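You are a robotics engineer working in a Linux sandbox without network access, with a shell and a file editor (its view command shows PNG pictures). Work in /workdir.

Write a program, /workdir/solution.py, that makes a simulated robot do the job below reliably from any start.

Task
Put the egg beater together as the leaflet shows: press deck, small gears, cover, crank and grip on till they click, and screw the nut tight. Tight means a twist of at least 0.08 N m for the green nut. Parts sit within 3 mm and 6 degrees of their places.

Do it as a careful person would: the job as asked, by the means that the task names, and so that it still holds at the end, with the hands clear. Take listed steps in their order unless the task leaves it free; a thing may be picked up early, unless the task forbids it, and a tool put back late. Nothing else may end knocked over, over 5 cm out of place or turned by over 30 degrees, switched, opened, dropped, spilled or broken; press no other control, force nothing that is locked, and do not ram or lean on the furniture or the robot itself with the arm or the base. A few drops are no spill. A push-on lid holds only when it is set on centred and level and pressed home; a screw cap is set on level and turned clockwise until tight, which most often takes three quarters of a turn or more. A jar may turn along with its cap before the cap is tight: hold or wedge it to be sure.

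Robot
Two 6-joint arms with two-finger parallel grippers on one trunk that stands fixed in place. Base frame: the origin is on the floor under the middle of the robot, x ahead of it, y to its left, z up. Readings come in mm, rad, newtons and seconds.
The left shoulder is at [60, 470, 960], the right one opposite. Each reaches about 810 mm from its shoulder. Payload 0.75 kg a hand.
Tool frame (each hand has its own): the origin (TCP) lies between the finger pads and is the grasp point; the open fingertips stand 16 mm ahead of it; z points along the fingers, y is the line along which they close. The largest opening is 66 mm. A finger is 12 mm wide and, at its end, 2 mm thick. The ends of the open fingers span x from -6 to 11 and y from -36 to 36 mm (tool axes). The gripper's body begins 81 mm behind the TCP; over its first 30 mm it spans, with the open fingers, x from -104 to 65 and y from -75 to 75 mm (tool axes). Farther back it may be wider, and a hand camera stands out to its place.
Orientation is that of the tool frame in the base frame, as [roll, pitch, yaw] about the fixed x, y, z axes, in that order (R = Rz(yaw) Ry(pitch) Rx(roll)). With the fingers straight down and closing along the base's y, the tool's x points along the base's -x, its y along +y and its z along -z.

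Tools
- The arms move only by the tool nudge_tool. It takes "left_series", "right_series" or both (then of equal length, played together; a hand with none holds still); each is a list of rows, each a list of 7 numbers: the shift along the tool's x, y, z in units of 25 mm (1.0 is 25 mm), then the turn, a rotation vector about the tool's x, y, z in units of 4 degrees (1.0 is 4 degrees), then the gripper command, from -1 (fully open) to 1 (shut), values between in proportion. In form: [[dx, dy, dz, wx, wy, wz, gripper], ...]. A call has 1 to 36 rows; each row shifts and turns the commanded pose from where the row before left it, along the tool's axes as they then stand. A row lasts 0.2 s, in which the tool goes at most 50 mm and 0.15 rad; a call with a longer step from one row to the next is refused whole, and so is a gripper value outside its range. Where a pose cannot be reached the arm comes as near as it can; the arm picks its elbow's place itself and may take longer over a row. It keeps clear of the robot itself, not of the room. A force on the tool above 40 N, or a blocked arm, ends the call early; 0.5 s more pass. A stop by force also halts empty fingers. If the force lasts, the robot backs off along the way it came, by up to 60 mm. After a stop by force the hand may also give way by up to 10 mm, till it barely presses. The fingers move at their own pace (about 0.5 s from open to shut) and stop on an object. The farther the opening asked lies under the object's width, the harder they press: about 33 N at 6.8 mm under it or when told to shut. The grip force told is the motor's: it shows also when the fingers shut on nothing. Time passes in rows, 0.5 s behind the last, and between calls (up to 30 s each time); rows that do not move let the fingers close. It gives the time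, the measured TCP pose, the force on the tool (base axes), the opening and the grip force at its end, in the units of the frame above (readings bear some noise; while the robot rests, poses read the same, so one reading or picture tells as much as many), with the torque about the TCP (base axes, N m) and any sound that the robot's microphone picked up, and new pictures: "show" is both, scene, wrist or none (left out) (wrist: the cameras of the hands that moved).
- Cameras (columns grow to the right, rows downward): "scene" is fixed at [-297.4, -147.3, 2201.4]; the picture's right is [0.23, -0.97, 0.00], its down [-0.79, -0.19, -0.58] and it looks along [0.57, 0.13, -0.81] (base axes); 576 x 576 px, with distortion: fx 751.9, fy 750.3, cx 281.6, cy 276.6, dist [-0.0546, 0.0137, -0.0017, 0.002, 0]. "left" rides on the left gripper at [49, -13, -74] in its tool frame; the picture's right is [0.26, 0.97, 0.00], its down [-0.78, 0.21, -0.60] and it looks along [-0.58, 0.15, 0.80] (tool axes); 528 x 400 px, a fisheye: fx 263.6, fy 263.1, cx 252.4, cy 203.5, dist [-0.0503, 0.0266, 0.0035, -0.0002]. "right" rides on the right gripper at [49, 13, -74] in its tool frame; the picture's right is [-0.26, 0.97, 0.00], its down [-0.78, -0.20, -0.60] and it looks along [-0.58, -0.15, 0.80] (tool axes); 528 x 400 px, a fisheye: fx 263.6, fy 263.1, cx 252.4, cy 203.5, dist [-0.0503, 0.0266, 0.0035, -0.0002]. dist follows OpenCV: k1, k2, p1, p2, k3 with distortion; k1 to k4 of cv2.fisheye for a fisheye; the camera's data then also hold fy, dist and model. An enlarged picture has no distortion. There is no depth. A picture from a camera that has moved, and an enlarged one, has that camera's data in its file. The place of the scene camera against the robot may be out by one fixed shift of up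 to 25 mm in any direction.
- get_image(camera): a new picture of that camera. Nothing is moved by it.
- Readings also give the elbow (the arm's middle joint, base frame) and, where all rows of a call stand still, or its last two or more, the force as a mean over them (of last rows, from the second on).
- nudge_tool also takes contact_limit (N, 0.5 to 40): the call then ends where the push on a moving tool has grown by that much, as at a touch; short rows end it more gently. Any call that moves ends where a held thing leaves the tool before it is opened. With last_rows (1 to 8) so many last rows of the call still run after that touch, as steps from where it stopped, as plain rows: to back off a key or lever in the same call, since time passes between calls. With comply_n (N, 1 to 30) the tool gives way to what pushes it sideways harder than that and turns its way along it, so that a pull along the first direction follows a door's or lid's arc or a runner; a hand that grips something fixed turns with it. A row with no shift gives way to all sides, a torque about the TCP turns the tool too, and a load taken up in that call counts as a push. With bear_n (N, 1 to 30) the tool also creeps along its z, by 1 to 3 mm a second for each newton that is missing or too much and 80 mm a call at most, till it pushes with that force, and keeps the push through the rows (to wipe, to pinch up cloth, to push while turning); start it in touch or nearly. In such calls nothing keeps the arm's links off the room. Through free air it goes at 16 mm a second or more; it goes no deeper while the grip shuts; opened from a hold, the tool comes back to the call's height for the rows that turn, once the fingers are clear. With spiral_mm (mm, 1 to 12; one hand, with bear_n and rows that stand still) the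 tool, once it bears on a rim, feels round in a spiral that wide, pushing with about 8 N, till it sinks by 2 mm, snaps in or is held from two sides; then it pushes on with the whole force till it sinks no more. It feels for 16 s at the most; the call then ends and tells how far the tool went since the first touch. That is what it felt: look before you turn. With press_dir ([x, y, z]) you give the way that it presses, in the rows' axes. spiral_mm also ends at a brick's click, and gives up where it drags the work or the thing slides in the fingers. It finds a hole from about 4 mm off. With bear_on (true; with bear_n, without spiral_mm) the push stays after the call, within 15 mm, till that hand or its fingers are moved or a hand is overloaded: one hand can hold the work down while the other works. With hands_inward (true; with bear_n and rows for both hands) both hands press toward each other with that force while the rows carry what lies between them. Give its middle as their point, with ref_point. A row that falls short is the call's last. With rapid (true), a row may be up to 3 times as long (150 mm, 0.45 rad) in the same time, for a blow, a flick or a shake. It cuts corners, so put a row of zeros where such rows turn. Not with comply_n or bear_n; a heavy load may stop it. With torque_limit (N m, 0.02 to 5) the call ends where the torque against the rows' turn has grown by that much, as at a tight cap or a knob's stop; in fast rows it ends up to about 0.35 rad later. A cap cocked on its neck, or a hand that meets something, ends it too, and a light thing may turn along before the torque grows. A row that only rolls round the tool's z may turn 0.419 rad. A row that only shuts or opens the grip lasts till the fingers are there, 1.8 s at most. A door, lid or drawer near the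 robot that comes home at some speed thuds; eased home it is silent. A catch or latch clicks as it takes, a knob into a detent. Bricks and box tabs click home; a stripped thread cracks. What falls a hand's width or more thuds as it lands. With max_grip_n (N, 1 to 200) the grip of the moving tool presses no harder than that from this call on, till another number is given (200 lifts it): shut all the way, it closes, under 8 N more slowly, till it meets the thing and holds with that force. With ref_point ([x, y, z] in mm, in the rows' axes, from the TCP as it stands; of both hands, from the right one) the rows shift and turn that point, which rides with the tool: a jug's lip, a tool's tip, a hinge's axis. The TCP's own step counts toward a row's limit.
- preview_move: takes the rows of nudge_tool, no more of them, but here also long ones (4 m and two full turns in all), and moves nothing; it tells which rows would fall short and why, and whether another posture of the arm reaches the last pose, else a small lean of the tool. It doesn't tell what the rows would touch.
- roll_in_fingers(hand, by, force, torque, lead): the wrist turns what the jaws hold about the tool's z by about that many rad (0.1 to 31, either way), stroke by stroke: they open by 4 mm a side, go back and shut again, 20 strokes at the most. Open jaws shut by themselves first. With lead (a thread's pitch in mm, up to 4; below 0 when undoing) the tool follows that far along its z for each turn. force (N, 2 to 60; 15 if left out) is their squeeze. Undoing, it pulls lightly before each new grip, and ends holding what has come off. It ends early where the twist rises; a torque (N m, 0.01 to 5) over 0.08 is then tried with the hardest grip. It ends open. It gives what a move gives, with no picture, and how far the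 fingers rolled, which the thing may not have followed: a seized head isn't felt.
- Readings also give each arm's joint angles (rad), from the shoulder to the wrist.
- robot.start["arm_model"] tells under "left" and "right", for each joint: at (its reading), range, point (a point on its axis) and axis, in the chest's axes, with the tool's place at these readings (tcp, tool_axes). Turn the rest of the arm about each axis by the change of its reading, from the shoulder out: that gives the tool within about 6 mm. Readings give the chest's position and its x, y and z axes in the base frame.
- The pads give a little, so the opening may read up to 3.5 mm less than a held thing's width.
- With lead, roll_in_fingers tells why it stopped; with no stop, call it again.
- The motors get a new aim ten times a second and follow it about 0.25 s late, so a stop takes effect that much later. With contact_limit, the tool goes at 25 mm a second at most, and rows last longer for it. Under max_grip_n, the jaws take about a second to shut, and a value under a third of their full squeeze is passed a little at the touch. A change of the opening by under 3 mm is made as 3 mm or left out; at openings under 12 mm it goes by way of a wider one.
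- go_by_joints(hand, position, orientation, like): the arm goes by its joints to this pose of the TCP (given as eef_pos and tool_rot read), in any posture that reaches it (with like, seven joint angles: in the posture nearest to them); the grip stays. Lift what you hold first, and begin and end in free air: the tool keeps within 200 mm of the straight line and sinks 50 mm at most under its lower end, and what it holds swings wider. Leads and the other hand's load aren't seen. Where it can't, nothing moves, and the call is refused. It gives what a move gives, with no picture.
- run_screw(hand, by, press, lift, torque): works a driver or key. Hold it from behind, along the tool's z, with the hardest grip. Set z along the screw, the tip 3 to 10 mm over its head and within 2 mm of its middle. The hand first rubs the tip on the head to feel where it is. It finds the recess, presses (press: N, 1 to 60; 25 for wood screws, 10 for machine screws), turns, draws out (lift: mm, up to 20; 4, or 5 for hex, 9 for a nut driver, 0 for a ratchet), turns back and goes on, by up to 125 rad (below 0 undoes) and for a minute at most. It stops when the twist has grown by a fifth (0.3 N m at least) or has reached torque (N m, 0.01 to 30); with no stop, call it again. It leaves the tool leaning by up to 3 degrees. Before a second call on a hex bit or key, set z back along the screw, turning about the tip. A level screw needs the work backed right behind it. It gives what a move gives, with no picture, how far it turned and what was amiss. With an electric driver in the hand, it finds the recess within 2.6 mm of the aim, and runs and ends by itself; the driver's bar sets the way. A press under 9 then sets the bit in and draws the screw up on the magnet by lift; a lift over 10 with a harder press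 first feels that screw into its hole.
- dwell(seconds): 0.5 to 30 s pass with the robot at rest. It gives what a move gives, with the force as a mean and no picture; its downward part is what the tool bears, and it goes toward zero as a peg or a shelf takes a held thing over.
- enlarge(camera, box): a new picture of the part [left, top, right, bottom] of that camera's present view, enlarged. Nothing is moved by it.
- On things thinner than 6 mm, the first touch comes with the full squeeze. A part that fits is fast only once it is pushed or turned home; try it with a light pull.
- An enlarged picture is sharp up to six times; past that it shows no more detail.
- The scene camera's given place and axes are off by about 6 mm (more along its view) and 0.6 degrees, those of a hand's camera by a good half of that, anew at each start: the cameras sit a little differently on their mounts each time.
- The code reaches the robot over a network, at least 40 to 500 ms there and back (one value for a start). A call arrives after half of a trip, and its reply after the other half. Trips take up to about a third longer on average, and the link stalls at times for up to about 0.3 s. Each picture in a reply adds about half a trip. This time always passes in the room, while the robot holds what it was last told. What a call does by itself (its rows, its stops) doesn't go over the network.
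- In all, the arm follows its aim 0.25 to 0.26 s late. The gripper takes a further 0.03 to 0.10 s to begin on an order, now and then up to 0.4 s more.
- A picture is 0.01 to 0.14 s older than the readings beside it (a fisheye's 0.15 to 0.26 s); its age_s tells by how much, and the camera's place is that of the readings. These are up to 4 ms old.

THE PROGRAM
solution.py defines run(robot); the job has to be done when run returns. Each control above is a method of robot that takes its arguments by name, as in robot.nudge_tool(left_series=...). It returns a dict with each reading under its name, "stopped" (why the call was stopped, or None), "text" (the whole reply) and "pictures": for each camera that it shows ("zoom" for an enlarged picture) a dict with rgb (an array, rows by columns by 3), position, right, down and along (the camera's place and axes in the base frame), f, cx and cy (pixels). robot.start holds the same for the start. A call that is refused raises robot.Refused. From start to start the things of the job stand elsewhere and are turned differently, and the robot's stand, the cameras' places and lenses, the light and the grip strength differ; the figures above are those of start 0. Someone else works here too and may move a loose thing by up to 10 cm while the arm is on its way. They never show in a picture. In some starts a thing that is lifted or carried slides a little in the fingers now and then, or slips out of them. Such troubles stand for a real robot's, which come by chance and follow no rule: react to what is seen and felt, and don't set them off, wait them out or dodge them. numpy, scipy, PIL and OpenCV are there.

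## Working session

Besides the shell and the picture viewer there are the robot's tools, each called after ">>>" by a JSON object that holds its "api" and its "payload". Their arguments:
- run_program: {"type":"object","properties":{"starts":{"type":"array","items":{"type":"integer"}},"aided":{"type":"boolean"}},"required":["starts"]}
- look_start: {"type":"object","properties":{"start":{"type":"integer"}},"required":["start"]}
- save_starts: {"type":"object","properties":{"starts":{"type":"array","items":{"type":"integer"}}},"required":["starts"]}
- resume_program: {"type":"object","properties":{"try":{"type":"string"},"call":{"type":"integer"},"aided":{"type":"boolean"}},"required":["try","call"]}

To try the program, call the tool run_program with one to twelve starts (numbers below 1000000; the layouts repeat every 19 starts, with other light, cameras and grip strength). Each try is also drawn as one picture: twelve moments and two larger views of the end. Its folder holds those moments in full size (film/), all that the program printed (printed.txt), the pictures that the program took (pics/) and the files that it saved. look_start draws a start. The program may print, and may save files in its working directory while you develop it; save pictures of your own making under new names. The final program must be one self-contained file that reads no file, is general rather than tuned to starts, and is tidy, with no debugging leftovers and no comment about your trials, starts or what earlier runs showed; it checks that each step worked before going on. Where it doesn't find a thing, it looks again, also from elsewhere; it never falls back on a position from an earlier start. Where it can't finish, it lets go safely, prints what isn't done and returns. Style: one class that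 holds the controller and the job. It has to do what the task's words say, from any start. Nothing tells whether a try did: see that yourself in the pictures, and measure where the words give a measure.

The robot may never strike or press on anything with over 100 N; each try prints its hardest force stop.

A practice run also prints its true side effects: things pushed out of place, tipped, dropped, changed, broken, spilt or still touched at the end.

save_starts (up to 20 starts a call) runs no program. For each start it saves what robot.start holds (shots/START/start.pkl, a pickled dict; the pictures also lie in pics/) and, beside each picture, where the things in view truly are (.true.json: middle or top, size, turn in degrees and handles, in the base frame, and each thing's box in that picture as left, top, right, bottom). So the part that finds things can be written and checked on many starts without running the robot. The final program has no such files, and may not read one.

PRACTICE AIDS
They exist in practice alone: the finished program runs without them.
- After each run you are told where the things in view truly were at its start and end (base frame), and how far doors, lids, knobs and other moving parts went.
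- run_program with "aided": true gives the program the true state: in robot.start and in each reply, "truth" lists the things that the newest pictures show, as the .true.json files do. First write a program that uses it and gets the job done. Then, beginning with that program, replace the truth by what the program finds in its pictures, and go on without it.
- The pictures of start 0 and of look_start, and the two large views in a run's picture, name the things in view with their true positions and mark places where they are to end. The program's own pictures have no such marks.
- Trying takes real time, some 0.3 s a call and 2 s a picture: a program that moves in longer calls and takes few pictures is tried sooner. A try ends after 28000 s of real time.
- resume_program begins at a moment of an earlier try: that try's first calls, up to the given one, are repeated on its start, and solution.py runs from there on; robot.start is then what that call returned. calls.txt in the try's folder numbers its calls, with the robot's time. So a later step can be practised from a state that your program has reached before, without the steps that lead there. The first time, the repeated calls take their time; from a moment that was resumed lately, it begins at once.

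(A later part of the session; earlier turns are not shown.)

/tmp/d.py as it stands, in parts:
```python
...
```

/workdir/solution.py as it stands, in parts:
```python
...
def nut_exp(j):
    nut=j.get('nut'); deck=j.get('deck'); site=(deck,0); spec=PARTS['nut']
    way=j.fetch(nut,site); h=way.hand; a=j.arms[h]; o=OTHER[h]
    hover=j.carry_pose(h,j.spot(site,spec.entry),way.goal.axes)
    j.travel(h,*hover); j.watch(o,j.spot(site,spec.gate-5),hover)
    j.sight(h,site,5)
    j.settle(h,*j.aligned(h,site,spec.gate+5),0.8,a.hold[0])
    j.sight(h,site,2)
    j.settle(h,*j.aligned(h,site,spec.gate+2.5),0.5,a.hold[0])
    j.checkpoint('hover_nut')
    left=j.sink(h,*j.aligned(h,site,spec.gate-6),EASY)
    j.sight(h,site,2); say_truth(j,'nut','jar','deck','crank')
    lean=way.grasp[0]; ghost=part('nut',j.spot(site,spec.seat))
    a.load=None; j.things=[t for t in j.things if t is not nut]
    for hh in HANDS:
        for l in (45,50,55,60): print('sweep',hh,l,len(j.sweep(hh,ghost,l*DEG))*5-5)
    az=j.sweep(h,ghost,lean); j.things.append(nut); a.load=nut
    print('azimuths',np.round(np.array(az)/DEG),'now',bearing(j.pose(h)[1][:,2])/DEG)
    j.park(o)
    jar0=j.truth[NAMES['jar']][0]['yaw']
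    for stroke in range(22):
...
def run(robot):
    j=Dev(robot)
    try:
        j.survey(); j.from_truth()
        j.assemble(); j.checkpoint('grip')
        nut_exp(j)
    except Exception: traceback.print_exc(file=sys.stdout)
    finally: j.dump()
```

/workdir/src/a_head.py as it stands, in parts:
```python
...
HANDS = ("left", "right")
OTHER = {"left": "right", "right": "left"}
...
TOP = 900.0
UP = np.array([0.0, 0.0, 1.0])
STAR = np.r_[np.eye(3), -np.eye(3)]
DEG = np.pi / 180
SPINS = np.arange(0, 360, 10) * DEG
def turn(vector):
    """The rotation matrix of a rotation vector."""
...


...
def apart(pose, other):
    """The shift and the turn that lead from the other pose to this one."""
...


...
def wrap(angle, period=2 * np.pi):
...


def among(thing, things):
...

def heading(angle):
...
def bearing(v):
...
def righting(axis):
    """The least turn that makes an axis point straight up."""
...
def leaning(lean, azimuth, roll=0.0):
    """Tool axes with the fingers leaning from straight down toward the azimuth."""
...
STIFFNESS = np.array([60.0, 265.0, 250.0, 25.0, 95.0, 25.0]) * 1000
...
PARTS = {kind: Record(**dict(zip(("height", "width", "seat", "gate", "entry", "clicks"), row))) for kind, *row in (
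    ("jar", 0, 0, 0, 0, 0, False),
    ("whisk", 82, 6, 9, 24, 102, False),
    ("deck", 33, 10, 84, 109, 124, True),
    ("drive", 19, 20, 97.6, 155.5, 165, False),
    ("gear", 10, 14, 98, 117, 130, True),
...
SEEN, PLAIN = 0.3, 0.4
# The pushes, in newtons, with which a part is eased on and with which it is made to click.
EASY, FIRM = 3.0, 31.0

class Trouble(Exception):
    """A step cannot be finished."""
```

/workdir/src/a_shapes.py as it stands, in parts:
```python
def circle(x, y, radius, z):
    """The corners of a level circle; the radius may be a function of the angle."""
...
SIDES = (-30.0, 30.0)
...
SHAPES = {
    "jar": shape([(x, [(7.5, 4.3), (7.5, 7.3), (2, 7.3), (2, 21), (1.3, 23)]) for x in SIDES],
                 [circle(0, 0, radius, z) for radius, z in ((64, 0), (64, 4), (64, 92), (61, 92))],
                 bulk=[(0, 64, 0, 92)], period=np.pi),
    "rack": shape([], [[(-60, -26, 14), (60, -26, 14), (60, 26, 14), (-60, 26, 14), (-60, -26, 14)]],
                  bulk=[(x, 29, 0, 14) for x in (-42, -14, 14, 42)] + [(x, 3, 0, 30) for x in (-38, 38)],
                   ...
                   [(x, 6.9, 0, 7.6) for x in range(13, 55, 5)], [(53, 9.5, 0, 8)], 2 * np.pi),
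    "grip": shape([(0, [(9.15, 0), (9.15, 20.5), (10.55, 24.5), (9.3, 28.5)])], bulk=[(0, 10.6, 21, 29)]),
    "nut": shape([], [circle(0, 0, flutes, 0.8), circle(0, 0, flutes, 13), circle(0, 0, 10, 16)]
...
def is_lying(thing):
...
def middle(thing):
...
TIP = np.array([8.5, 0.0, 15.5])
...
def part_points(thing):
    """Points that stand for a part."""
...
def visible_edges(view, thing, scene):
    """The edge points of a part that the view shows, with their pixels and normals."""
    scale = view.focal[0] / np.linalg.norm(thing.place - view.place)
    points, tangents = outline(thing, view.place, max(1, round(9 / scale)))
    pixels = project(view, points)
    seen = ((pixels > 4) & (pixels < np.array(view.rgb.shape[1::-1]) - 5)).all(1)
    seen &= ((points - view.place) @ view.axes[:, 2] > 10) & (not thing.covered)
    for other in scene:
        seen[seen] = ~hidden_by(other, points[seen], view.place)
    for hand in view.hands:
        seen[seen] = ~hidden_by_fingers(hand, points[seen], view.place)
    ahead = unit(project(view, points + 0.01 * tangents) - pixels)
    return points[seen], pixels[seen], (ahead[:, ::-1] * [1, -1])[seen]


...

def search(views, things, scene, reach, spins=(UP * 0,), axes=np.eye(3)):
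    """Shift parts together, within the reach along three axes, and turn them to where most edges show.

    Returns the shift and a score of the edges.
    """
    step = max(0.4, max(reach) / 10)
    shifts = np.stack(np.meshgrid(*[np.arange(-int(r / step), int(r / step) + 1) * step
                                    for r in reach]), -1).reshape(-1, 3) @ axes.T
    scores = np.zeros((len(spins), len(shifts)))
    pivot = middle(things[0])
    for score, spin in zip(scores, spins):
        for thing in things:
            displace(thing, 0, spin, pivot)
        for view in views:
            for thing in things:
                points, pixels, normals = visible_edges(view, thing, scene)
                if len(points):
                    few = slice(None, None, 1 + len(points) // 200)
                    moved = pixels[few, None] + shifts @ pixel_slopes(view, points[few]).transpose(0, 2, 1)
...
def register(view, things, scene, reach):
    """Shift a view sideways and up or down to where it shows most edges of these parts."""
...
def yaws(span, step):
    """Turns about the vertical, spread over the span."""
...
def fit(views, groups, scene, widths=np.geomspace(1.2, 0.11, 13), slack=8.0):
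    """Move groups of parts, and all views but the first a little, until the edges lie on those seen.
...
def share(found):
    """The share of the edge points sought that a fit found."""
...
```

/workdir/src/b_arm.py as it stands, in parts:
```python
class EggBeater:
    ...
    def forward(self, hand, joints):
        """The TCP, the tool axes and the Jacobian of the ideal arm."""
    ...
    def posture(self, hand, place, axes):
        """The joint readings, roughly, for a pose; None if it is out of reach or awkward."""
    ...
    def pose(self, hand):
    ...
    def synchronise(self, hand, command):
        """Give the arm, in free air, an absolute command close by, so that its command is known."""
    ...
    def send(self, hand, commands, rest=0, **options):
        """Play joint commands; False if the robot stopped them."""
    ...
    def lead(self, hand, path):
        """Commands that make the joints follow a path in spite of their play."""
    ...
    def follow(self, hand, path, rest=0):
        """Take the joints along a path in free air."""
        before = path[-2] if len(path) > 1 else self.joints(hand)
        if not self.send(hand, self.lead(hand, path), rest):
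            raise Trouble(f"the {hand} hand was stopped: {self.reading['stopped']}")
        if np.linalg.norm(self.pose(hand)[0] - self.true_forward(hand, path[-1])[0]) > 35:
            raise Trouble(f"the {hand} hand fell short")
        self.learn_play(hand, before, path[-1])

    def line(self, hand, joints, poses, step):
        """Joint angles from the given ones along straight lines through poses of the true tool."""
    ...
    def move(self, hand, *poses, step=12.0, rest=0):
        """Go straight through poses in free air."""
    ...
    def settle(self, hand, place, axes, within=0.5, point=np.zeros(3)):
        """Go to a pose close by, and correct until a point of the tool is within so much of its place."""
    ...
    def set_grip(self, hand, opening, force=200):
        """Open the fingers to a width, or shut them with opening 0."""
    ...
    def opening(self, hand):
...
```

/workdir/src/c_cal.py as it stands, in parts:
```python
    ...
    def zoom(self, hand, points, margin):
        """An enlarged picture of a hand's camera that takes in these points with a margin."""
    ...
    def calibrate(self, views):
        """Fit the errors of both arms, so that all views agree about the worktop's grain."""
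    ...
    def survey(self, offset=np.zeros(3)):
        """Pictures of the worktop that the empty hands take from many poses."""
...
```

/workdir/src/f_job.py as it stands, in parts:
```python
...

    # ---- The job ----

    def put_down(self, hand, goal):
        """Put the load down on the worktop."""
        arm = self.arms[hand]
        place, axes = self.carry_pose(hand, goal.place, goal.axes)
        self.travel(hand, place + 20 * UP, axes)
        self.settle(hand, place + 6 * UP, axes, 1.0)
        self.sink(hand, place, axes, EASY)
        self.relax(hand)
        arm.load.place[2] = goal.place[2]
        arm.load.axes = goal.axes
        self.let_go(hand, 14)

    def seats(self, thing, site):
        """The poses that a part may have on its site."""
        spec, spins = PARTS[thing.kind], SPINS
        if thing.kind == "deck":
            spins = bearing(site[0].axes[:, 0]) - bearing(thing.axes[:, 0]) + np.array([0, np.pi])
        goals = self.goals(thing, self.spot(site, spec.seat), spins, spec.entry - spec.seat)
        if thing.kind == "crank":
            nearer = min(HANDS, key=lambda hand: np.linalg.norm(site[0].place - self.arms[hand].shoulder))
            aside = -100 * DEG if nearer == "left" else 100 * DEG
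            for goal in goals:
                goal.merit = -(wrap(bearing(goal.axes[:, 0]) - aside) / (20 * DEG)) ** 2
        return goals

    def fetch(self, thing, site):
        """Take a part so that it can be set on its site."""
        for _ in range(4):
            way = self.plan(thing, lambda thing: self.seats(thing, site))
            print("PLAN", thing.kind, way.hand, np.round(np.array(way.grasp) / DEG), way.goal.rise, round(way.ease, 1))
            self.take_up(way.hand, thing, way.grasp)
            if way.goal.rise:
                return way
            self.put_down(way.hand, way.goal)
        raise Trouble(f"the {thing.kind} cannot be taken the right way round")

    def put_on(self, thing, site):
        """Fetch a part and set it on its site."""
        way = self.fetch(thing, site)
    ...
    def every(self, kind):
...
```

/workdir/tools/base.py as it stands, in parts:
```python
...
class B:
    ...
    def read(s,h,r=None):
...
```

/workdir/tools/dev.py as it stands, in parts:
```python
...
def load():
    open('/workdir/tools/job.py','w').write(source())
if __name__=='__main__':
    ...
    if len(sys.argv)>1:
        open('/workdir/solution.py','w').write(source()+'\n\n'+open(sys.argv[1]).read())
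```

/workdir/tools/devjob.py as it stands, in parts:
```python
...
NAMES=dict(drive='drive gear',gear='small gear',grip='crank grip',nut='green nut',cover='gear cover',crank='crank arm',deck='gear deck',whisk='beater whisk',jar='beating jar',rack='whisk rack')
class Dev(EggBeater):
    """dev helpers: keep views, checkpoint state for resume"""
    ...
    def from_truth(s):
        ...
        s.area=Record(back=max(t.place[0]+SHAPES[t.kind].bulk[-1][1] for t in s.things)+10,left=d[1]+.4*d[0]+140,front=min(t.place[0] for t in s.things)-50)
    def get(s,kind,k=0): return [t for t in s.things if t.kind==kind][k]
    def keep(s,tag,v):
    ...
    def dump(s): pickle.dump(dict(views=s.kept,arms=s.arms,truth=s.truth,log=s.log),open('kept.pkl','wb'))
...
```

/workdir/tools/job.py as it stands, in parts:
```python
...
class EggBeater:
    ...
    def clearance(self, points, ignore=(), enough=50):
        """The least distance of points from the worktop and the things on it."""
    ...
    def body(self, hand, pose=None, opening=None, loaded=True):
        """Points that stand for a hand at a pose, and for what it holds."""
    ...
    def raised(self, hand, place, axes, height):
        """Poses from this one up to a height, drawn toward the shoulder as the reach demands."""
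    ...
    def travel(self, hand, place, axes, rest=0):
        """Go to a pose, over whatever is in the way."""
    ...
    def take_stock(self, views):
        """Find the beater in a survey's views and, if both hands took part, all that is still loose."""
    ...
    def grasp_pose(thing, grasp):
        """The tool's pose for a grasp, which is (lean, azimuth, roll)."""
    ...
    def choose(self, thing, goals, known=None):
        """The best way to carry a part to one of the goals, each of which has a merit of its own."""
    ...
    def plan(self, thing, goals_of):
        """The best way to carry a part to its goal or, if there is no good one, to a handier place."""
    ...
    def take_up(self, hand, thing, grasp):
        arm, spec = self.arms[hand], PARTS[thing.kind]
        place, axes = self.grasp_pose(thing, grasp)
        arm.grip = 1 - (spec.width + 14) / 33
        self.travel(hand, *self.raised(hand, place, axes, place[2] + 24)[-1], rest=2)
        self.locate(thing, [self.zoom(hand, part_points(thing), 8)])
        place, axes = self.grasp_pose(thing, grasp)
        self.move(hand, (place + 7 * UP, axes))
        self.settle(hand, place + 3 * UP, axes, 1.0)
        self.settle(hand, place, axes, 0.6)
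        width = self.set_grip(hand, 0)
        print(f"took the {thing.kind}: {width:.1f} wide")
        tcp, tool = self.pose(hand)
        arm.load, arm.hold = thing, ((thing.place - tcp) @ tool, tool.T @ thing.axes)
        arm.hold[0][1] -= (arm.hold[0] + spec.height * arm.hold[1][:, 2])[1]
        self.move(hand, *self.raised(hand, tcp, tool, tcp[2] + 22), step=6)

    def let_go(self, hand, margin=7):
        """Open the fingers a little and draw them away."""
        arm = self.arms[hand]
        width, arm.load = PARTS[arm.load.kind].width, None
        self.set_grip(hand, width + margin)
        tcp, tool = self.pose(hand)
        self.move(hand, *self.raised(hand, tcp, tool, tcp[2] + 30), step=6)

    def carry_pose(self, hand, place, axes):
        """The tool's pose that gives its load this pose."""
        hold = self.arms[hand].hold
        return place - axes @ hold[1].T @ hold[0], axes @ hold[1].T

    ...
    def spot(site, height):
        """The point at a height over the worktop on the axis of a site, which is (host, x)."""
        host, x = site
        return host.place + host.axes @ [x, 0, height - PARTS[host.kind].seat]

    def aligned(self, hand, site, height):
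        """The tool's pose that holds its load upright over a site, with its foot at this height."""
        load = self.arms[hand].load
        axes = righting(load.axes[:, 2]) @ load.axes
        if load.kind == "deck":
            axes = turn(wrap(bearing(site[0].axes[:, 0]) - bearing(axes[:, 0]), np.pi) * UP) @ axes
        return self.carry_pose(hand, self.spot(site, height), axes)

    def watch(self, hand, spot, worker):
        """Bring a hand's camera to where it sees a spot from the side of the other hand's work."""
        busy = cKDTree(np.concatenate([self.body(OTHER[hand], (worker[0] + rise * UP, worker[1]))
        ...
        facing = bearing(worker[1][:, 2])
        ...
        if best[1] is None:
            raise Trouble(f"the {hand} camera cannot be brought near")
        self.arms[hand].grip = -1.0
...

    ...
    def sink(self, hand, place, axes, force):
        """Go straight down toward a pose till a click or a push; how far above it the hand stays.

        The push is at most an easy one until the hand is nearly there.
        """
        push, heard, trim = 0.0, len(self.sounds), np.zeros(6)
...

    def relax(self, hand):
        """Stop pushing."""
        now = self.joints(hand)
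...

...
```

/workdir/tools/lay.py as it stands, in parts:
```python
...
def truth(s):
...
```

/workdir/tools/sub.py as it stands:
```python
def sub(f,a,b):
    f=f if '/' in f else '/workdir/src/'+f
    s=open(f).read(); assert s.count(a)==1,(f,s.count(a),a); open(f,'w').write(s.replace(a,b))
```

View /workdir/v/a.png

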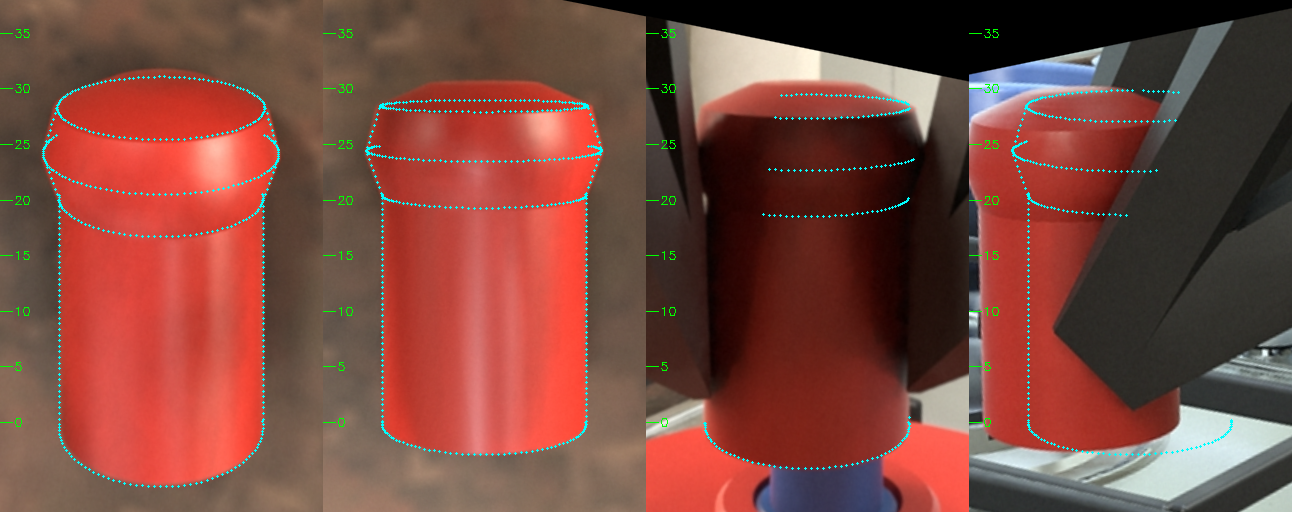

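```bash
cd /workdir; python3 - <<'E'
import sys; sys.path.insert(0,'/workdir/tools')
from sub import sub
sub('a_shapes.py','''(10.55, 24.5), (9.3, 28.5)])], bulk=[(0, 10.6, 21, 29)]),''','''(10.55, 24.5), (9.3, 28.5), (5, 30.5)])],
                  [circle(0, 0, 3.3, 0)], bulk=[(0, 10.6, 21, 29)]),''')
E
cat > src/e_hand.py <<'E'

    # ---- Taking and holding ----

    def locate(self, hand, thing):
        """Fit a loose part to an enlarged picture."""
        views = [self.zoom(hand, part_points(thing), 10)]
        period = SHAPES[thing.kind].period
        spins = yaws(min(period, 0.3), max(min(period / 8, 0.03), 0.01))
        if is_lying(thing):
            spins = np.r_[yaws(0.4, 0.04), yaws(0.4, 0.04) + np.pi * UP]
        search(views, [thing], self.things, (7, 7, 0))
        search(views, [thing], self.things, (2, 2, 0.8), spins)
        tilt = 0.01 if thing.kind == "whisk" else 0
        found = fit(views, [([thing], middle(thing), [2, 2, 0.3, tilt, tilt, 0.05])], self.things)
        self.show("locate", views, [thing], found)
        if share(found) < PLAIN:
            raise Trouble(f"the {thing.kind} is not where it was")

    def take_up(self, hand, thing, grasp):
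        """Take a part and lift it a little; False if from close by it turns out to lie otherwise."""
        arm, spec = self.arms[hand], PARTS[thing.kind]
        place, planned = self.grasp_pose(thing, grasp)
        arm.grip = 1 - (spec.width + 14) / 33
        self.travel(hand, *self.raised(hand, place, planned, place[2] + 24)[-1], rest=2)
        self.locate(hand, thing)
        place, axes = self.grasp_pose(thing, grasp)
        if axes[:, 1] @ planned[:, 1] < 0.9:
            return False
        self.move(hand, (place + 7 * UP, axes))
        self.settle(hand, place + 3 * UP, axes, 1.0)
        self.settle(hand, place, axes, 0.6)
        width = self.set_grip(hand, 0)
        print(f"took the {thing.kind}: {width:.1f} wide")
        tcp, tool = self.pose(hand)
        arm.load, arm.hold = thing, ((thing.place - tcp) @ tool, tool.T @ thing.axes)
        arm.hold[0][1] -= (arm.hold[0] + spec.height * arm.hold[1][:, 2])[1]
        self.check_hold(hand)
        self.move(hand, *self.raised(hand, tcp, tool, tcp[2] + 22), step=6)
        return True

    def check_hold(self, hand):
        """Make sure by the fingers' opening that the load is between them."""
        arm = self.arms[hand]
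        if arm.load is not None and abs(self.opening(hand) - PARTS[arm.load.kind].width + 1) > 3.4:
            kind, arm.load = arm.load.kind, None
            raise Trouble(f"the {kind} is not in the {hand} hand")

    def let_go(self, hand, margin=7):
        """Open the fingers a little and draw them away."""
        self.arms[hand].load = None
        self.set_grip(hand, self.opening(hand) + 1.5 + margin)
        tcp, tool = self.pose(hand)
        self.move(hand, *self.raised(hand, tcp, tool, tcp[2] + 30), step=6)

    def carry_pose(self, hand, place, axes):
        """The tool's pose that gives its load this pose."""
        hold = self.arms[hand].hold
        return place - axes @ hold[1].T @ hold[0], axes @ hold[1].T

    def put_down(self, hand, goal):
        """Put the load down on the worktop."""
        arm = self.arms[hand]
        place, axes = self.carry_pose(hand, goal.place, goal.axes)
        self.travel(hand, place + 20 * UP, axes)
        self.settle(hand, place + 6 * UP, axes, 1.0)
        self.sink(hand, place, axes, EASY)
        self.relax(hand)
        arm.load.place[2], arm.load.axes = goal.place[2], goal.axes
        self.let_go(hand, 14)

    # ---- Setting on ----

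    @staticmethod
    def spot(site, height):
        """The point at a height over the worktop on the axis of a site, which is (host, x)."""
        host, x = site
        return host.place + host.axes @ [x, 0, height - PARTS[host.kind].seat]

    def aligned(self, hand, site, height):
        """The tool's pose that holds its load upright over a site, with its foot at this height."""
        load = self.arms[hand].load
        axes = righting(load.axes[:, 2]) @ load.axes
        if load.kind == "deck":
            axes = turn(wrap(bearing(site[0].axes[:, 0]) - bearing(axes[:, 0]), np.pi) * UP) @ axes
        return self.carry_pose(hand, self.spot(site, height), axes)

    def watch(self, hand, spot, worker):
        """Bring a hand's camera to where it sees a spot from the side of the other hand's work."""
        busy = cKDTree(np.concatenate([self.body(OTHER[hand], (worker[0] + rise * UP, worker[1]))
                                       for rise in (-75, -50, -25, 0, 25)]))
        facing = bearing(worker[1][:, 2])
        best = -np.inf, None
        for azimuth in self.azimuth(hand, spot) + np.arange(-40, 41, 10) * DEG:
            for down in np.array([12, 22, 32]) * DEG:
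                for distance in (150, 180, 210, 250, 300):
                    axes = leaning(70 * DEG - down, azimuth)
                    place = (spot - distance * (np.cos(down) * heading(azimuth) - np.sin(down) * UP)
                             - axes @ self.arms[hand].mount[0])
                    merit = (abs(np.sin(azimuth - facing)) - distance / 300 - abs(down - 22 * DEG))
                    if merit > best[0] and self.posture(hand, place, axes) is not None:
                        points = self.body(hand, (place, axes), 66)
                        if min(self.clearance(points), busy.query(points)[0].min() - 16) > 24:
                            best = merit, (place, axes)
        if best[1] is None:
            raise Trouble(f"the {hand} camera cannot be brought near")
        self.arms[hand].grip = -1.0
        self.travel(hand, *best[1])

    def sight(self, hand, thing, site, reach):
        """Fit a part at or near its site, and the beater, to close views of both cameras."""
        arm, host = self.arms[hand], site[0]
        pin = self.spot(site, PARTS[thing.kind].gate)
        span = np.r_[part_points(thing), pin + 25 * STAR]
        views = [self.zoom(side, span, 2) for side in (hand, OTHER[hand])]
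        tcp, tool = self.pose(hand)
        loose = [host] * (host.kind in ("whisk", "crank"))
        rigid = [other for other in self.built if not among(other, loose)]
        search(views[:1], self.built, self.things, (reach, reach, 0))
        register(views[1], self.built, self.things, (5, 5, 5))
        if host.kind == "crank":
            search(views, loose, self.things, (0.8, 0.8, 0), yaws(0.5, 0.015), pivot=host.place)
        period = SHAPES[thing.kind].period
        search(views, [thing], self.things, (reach, 1.5 if arm.load else reach, reach), axes=tool)
        if period:
            search(views, [thing], self.things, (1, 1, 1), yaws(min(period, 0.4), min(period / 8, 0.03)))
        groups = [([thing], tcp + tool @ TIP if arm.load else middle(thing), [1.5, 1.5, 1.5, 0.03, 0.03, 0.03]),
                  (rigid, pin, [2, 2, 1.5, 0.005, 0.005, 0.03])]
        groups += [(loose, pin, [1.5, 1.5, 0.5, 0.003, 0.003, 0.03])] * len(loose)
        found = fit(views, groups, self.things)
        self.show("sight", views, [thing, *self.built], found)
        if share(found[1]) < SEEN:
            raise Trouble("the jar is not where it was")
        if share(found[0]) < PLAIN:
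            raise Trouble(f"the {thing.kind} is not where it should be")
        if arm.load:
            arm.hold = (thing.place - tcp) @ tool, tool.T @ thing.axes

    def sink(self, hand, place, axes, force, gate=5.0):
        """Go straight down toward a pose till a click or a push; how far above it the hand stays.

        The push is an easy one down to the gate, a height over the pose, and full only near the end.
        """
        push, heard, trim = 0.0, len(self.sounds), np.zeros(6)
        height = self.pose(hand)[0][2]
        while len(self.sounds) == heard and height > place[2] - 8:
            now = self.joints(hand)
            depth = 0.5 if push else np.clip(height - place[2], 1.5, 4.0)
            goal = np.r_[place[:2] + trim[:2], height - depth], turn(trim[3:]) @ axes
            joints = self.line(hand, now, [goal], 99)[-1]
            lags = self.lags(hand, joints)
            lag = np.where([0, 1, 1, 0, 0, 0], lags[1], lags.mean(0)) if push else np.where(joints < now, *lags)
            if not self.send(hand, [joints - lag - push * self.forward(hand, now)[2][2] / STIFFNESS]):
                break
            before, height = height, self.pose(hand)[0][2]
            self.trace("sink", hand, place, axes, push)
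            limit = force if height - place[2] < 5 else min(force, GUIDED) if height - place[2] < gate else EASY
            if push > EASY:
                trim += 0.5 * apart((place, axes), self.pose(hand))
            if before - height > 2.5:
                push = 0.0
            elif before - height < 0.5 and push >= limit:
                break
            elif before - height < 0.5 or push > EASY:
                push = min(limit, push + max(1.5, 0.3 * min(push, 10)))
        self.check_hold(hand)
        return height - place[2]

    def relax(self, hand):
        """Stop pushing."""
        now = self.joints(hand)
        self.send(hand, [now - self.lags(hand, now).mean(0)])

    def bring(self, hand, site, axes):
        """Carry the load over a site, and bring the other hand's camera to watch."""
        spec = PARTS[self.arms[hand].load.kind]
        hover = self.carry_pose(hand, self.spot(site, spec.entry), axes)
        self.travel(hand, *hover)
        self.watch(OTHER[hand], self.spot(site, spec.gate + (35 if spec.gate < 50 else -5)), hover)

    def aim(self, hand, site):
        """Bring the load's hole right over the site's pin."""
        arm = self.arms[hand]
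        spec = PARTS[arm.load.kind]
        self.sight(hand, arm.load, site, 5)
        self.move(hand, self.aligned(hand, site, max(spec.gate + 7, arm.load.place[2] - TOP - 60)))
        self.settle(hand, *self.aligned(hand, site, spec.gate + 5), 0.8, arm.hold[0])
        self.sight(hand, arm.load, site, 3)
        self.settle(hand, *self.aligned(hand, site, spec.gate + 2.5), 0.5, arm.hold[0])

    def set_on(self, hand, site):
        """Set the load on its site and press it home."""
        kind = self.arms[hand].load.kind
        spec = PARTS[kind]
        heard = len(self.sounds)
        for _ in range(5):
            self.aim(hand, site)
            left = self.sink(hand, *self.aligned(hand, site, spec.seat), FIRM if spec.clicks else 2 * EASY,
                             spec.gate - spec.seat - 6)
            self.relax(hand)
            if any("snap" in sound for sound in self.sounds[heard:]) if spec.clicks else left < 3:
                return
            self.move(hand, self.aligned(hand, site, spec.gate + 7), step=5)
        raise Trouble(f"the {kind} does not go home")

    def show(self, *_):
        pass

    def trace(self, *_):
        pass
E
python3 - <<'E'
import sys; sys.path.insert(0,'/workdir/tools')
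from sub import sub
sub('a_shapes.py','spins=(UP * 0,), axes=np.eye(3)):','spins=(UP * 0,), axes=np.eye(3), pivot=None):')
sub('a_shapes.py','    pivot = middle(things[0])\n','    pivot = middle(things[0]) if pivot is None else pivot\n')
sub('a_head.py','''# The pushes, in newtons, with which a part is eased on and with which it is made to click.
EASY, FIRM = 3.0, 31.0''','''# The pushes, in newtons, with which a part is eased on, slid down its pin and made to click.
EASY, GUIDED, FIRM = 3.0, 8.0, 31.0''')
sub('b_arm.py','''        if not self.send(hand, self.lead(hand, path), rest):
            raise''','''        done = self.send(hand, self.lead(hand, path), rest)
        self.check_hold(hand)
        if not done:
            raise''')
s=open('src/f_job.py').read()
s=s[:s.index('    # ---- The job')]+'''    # ---- The job ----

    def seats(self, thing, site):
        """The poses that a part may have on its site."""
        spec, spins = PARTS[thing.kind], SPINS
        if thing.kind == "deck":
            spins = bearing(site[0].axes[:, 0]) - bearing(thing.axes[:, 0]) + np.array([0, np.pi])
        goals = self.goals(thing, self.spot(site, spec.seat), spins, spec.entry - spec.seat)
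        if thing.kind == "crank":
            nearer = min(HANDS, key=lambda hand: np.linalg.norm(site[0].place - self.arms[hand].shoulder))
            aside = -100 * DEG if nearer == "left" else 100 * DEG
            for goal in goals:
                goal.merit = -(wrap(bearing(goal.axes[:, 0]) - aside) / (20 * DEG)) ** 2
        return goals

    def fetch(self, thing, site):
        """Take a part, unless it is in hand, and bring it over its site; the hand that holds it."""
        for hand, arm in self.arms.items():
            if arm.load is thing:
                self.bring(hand, site, arm.goal.axes)
                return hand
        if not among(thing, self.things):
            raise Trouble(f"the {thing.kind} is not seen")
        for _ in range(5):
            way = self.plan(thing, lambda thing: self.seats(thing, site))
            print("PLAN", thing.kind, way.hand, np.round(np.array(way.grasp) / DEG), way.goal.rise, round(way.ease, 1))
            self.arms[way.hand].goal = way.goal
            if self.take_up(way.hand, thing, way.grasp):
                if way.goal.rise:
                    return self.fetch(thing, site)
                self.put_down(way.hand, way.goal)
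        raise Trouble(f"the {thing.kind} cannot be taken the right way round")

    def put_on(self, thing, site):
        """Fetch a part, set it on its site, let it go and make sure that it is home."""
        hand = self.fetch(thing, site)
        self.set_on(hand, site)
        self.let_go(hand)
        self.sight(hand, thing, site, 3)
        seat = self.spot(site, PARTS[thing.kind].seat)
        print("home?", np.round(thing.place - seat, 1))
        if np.linalg.norm(thing.place - seat) > 2.5 or thing.axes[2, 2] < np.cos(5 * DEG):
            raise Trouble(f"the {thing.kind} is not home")
        thing.place, thing.axes = seat, righting(thing.axes[:, 2]) @ thing.axes
        self.built.append(thing)
        self.trace_done(thing)

    def persist(self, step, *arguments):
        """Do a step; if it goes wrong, look at everything anew, each time from elsewhere, and try again."""
        for attempt in range(6):
            try:
                if attempt:
                    self.take_stock(self.survey(-25 * (attempt > 1) * heading(2.0 * attempt)))
                return step(*arguments)
            except Trouble as trouble:
                print(f"{trouble}; looking again")
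                self.trace_trouble()
                last = trouble
        raise last

    def put_both_on(self, things, sites):
        """Set two like parts on their sites, each on the one that suits it better."""
        def worth(order):
            return sum(max(self.choose(thing, self.seats(thing, site)).ease, -20)
                       for thing, site in zip(order, sites))
        for thing, site in zip(max(things, things[::-1], key=worth), sites):
            self.persist(self.put_on, thing, site)

    def get_ready(self):
        """Calibrate both arms and find the parts."""
        for hand in HANDS:
            self.synchronise(hand, self.joints(hand) - self.lags(hand, self.joints(hand))[0])
        views = self.survey()
        agreed, miss = self.calibrate(views)
        print(f"calibrated on {agreed} patches that agree to {miss:.2f} mm")
        self.trace_survey(views)
        self.take_stock(views)

    def assemble(self):
        (jar,), (deck,), (crank,), whisks = map(self.every, ("jar", "deck", "crank", "whisk"))
        pins = [(jar, x) for x in SIDES]
        pins.sort(key=lambda pin: -np.linalg.norm(self.spot(pin, 0) - self.arms["left"].shoulder))
        self.put_both_on(whisks, pins)
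        self.persist(self.put_on, deck, (jar, 0))
        jar.covered = True
        for whisk in whisks:
            whisk.covered = True
            whisk.place = min((self.spot((deck, x), PARTS["whisk"].seat) for x in SIDES),
                              key=lambda spot: np.linalg.norm(spot - whisk.place))
        self.persist(self.put_on, *self.every("drive"), (deck, 0))
        self.put_both_on(self.every("gear"), [(whisk, 0) for whisk in whisks])
        self.persist(self.put_on, *self.every("cover"), (deck, 0))
        self.persist(self.put_on, crank, (deck, 0))
        self.persist(self.put_on, *self.every("grip"), (crank, 50))

    def trace_done(self, *_):
        pass

    trace_trouble = trace_survey = trace_done
'''
open('src/f_job.py','w').write(s)
sub('a_shapes.py','''& (not thing.covered)''','''& ((points[:, 2] > TOP + 97) | (not thing.covered))''')
E
python3 tools/dev.py
cat >> tools/devjob.py <<'E'
def _trouble(s):
    print('TROUBLE at call',s.calls,'clock',s.reading['clock']); s.ntrouble=getattr(s,'ntrouble',0)+1
    if s.ntrouble>5: raise RuntimeError('too many troubles')
def _survey(s,views):
    pickle.dump(dict(views=views,arms=s.arms,truth=s.truth),open(f'survey{s.calls}.pkl','wb'))
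Dev.trace_trouble=_trouble; Dev.trace_survey=_survey
def say_truth(j,*kinds):
    for k in kinds:
        for t in j.truth.get(NAMES[k],[]): print('   TRUE',k,t['centre'],t['foot_top_z'],t['yaw'])
E
python3 - <<'E'
import sys; sys.path.insert(0,'/workdir/tools')
from sub import sub
f='/workdir/solution.py'
sub(f,'''    way=j.fetch(nut,site); h=way.hand; a=j.arms[h]; o=OTHER[h]
    hover=j.carry_pose(h,j.spot(site,spec.entry),way.goal.axes)
    j.travel(h,*hover); j.watch(o,j.spot(site,spec.gate-5),hover)
    j.sight(h,site,5)
    j.settle(h,*j.aligned(h,site,spec.gate+5),0.8,a.hold[0])
    j.sight(h,site,2)
    j.settle(h,*j.aligned(h,site,spec.gate+2.5),0.5,a.hold[0])
''','''    h=j.persist(j.fetch,nut,site); a=j.arms[h]; o=OTHER[h]
    j.aim(h,site)
''')
sub(f,"j.sight(h,site,2); say","j.sight(h,nut,site,2); say")
sub(f,"lean=way.grasp[0]","lean=np.arccos(-j.pose(h)[1][2,2])")
sub(f,"j.survey(); j.from_truth()","j.get_ready()")
sub(f,"    except Exception: traceback.print_exc(file=sys.stdout)\n    finally: j.dump()","    except Exception: traceback.print_exc(file=sys.stdout)\n    finally: j.dump(); print('-\\n'*60)")
sub('/workdir/tools/devjob.py',"def get(s,kind,k=0): return [t for t in s.things if","def get(s,kind,k=0): return [t for t in getattr(s,'parts',s.things) if")
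E
grep -n "print('-" solution.py
```

```text
51:    finally: j.dump(); print('-\n'*60)
```

```bash
cd /workdir; python3 - <<'E'
import sys; sys.path.insert(0,'/workdir/tools')
from sub import sub
f='/workdir/solution.py'
sub(f,"j.dump(); print('-\\n'*60)","j.dump(); sys.stdout.flush(); sys.stdout=out")
sub(f,"    j=Dev(robot)\n","    out=sys.stdout; sys.stdout=open('log.txt','w',buffering=1); j=Dev(robot)\n")
E
cat > tools/lg.sh <<'E'
#!/bin/bash
# usage: lg.sh RUN [pattern]
for d in /workdir/runs/$1*; do echo "== $(basename $d)"; grep -E "${2:-^calib|^DONE|again|Trouble|Error|STOPPED|thud|crack}" $d/log.txt | sed 's/ clock / /; s/ calls / #/; s/^DONE //' | cut -c1-170 | tr '\n' ';'; echo; done
E
chmod +x tools/lg.sh
```

```text
(no output)
```

>>> {"api": "run_program", "payload": {"starts": [3,5], "aided": true}}

```text
start 3: the program ran to its end; ended at 1150 s after 795 calls; force stops 0; side effects: none; picture: runs/020_start3/film.png
truly, at the start (base frame, mm): beating jar middle [447.0, 36.0, 946.0], turned 94.0 degrees; beater whisk middle [301.0, 263.0, 968.0], turned -81.0 degrees; beater whisk middle [313.0, 188.0, 968.0], turned -81.0 degrees; drive gear middle [338.0, -313.0, 923.0], turned 174.0 degrees; gear deck middle [433.0, 198.0, 936.0], turned -89.0 degrees; small gear middle [475.0, -356.0, 909.0], turned 21.0 degrees; small gear middle [318.0, -218.0, 909.0], turned 79.0 degrees; gear cover middle [433.0, -180.0, 916.0], turned -28.0 degrees; crank arm middle [299.0, 1.0, 913.0], turned -180.0 degrees; crank grip middle [309.0, -71.0, 910.0], turned -156.0 degrees; green nut middle [398.0, -286.0, 908.0], turned -70.0 degrees; whisk rack middle [307.0, 226.0, 914.0], turned -81.0 degrees; oven mode dial middle [219.0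, -30.0, 796.0], turned to 0.0 degrees (shut 0.0, open 270.0); oven temperature dial middle [219.0, -370.0, 796.0], turned to 0.0 degrees (shut 0.0, open 260.0); leaflet middle [492.0, 479.0, 1033.0], turned -23.0 degrees
truly, at the end (base frame, mm): beating jar middle [447.0, 36.0, 946.0], turned 94.0 degrees; beater whisk middle [450.0, 7.0, 963.0], turned -90.0 degrees; beater whisk middle [445.0, 66.0, 963.0], turned -85.0 degrees; drive gear middle [448.0, 36.0, 1021.0], turned -152.0 degrees; gear deck middle [447.0, 36.0, 1020.0], turned -86.0 degrees; gear cover middle [447.0, 36.0, 1015.0], turned -24.0 degrees; crank arm middle [443.0, 13.0, 1046.0], turned -101.0 degrees; crank grip middle [438.0, -15.0, 1056.0], turned -114.0 degrees; green nut middle [398.0, -286.0, 908.0], turned -70.0 degrees; whisk rack middle [307.0, 226.0, 914.0], turned -81.0 degrees; leaflet middle [492.0, 479.0, 1033.0], turned -23.0 degrees; oven temperature dial middle [219.0, -370.0, 796.0], turned to 0.0 degrees (shut 0.0, open 260.0)
truly, parts that move: oven mode dial turns from 0 (shut) to 270 (open) degrees: 0 at the start, 0 to 0 on the way, 0 at the end; oven temperature dial turns from 0 (shut) to 260 (open) degrees: 0 at the start, 0 to 0 on the way, 0 at the end; back left burner knob turns from 0 (shut) to 180 (open) degrees: 0 at the start, 0 to 0 on the way, 0 at the end; front left burner knob turns from 0 (shut) to 180 (open) degrees: 0 at the start, 0 to 0 on the way, 0 at the end; oven door turns from 0 (shut) to 88 (open) degrees: -0 at the start, -0 to -0 on the way, -0 at the end

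start 5: the program ran to its end; ended at 880 s after 635 calls; force stops 0; side effects: eb nut is still touched; picture: runs/020_start5/film.png
truly, at the start (base frame, mm): beating jar middle [468.0, 81.0, 946.0], turned -163.0 degrees; beater whisk middle [296.0, 358.0, 968.0], turned -69.0 degrees; beater whisk middle [323.0, 287.0, 968.0], turned -69.0 degrees; drive gear middle [371.0, -268.0, 923.0], turned 130.0 degrees; gear deck middle [447.0, 277.0, 936.0], turned -97.0 degrees; small gear middle [472.0, -199.0, 909.0], turned 43.0 degrees; small gear middle [384.0, -206.0, 909.0], turned 44.0 degrees; gear cover middle [442.0, -105.0, 916.0], turned -111.0 degrees; crank arm middle [329.0, -52.0, 913.0], turned -114.0 degrees; crank grip middle [293.0, -178.0, 910.0], turned 149.0 degrees; green nut middle [301.0, 165.0, 908.0], turned -176.0 degrees; whisk rack middle [309.0, 322.0, 914.0], turned -69.0 degrees; back left burner knob middle [598.0, -492.0, 917.0], turned to 0.0 degrees (shut 0.0, open 180.0); oven mode dial middle [219.0, 70.0, 796.0], turned to 0.0 degrees (shut 0.0, open 270.0); oven temperature dial middle [219.0, -270.0, 796.0], turned to 0.0 degrees (shut 0.0, open 260.0); front left burner knob middle [658.0, -492.0, 917.0], turned to 0.0 degrees (shut 0.0, open 180.0)
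truly, at the end (base frame, mm): beating jar middle [459.0, 86.0, 946.0], turned 178.0 degrees; drive gear middle [460.0, 86.0, 1022.0], turned 142.0 degrees; gear deck middle [460.0, 86.0, 1020.0], turned 178.0 degrees; gear cover middle [460.0, 86.0, 1015.0], turned -132.0 degrees; crank arm middle [444.0, 68.0, 1046.0], turned -131.0 degrees; crank grip middle [425.0, 46.0, 1056.0], turned -126.0 degrees; green nut middle [460.0, 86.0, 1058.0], turned -105.0 degrees; front middle burner cap middle [675.0, -50.0, 924.0], turned -90.0 degrees; front left burner cap middle [675.0, 240.0, 924.0], turned -90.0 degrees; front middle burner crown middle [675.0, -50.0, 915.0], turned -90.0 degrees; front left burner crown middle [675.0, 240.0, 915.0], turned -90.0 degrees; whisk rack middle [309.0, 325.0, 914.0], turned -68.0 degrees; oven mode dial middle [219.0, 70.0, 796.0], turned to 0.0 degrees (shut 0.0, open 270.0); oven temperature dial middle [219.0, -270.0, 796.0], turned to 0.0 degrees (shut 0.0, open 260.0); double cast iron pan support middle [795.0, -49.0, 925.0], turned -90.0 degrees; double cast iron pan support middle [795.0, 238.0, 925.0], turned -90.0 degrees
truly, parts that move: back left burner knob turns from 0 (shut) to 180 (open) degrees: 0 at the start, 0 to 0 on the way, 0 at the end; oven mode dial turns from 0 (shut) to 270 (open) degrees: 0 at the start, 0 to 0 on the way, 0 at the end; oven temperature dial turns from 0 (shut) to 260 (open) degrees: 0 at the start, 0 to 0 on the way, 0 at the end; front left burner knob turns from 0 (shut) to 180 (open) degrees: 0 at the start, 0 to 0 on the way, 0 at the end; back middle burner knob turns from 0 (shut) to 180 (open) degrees: 0 at the start, 0 to 0 on the way, 0 at the end
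```

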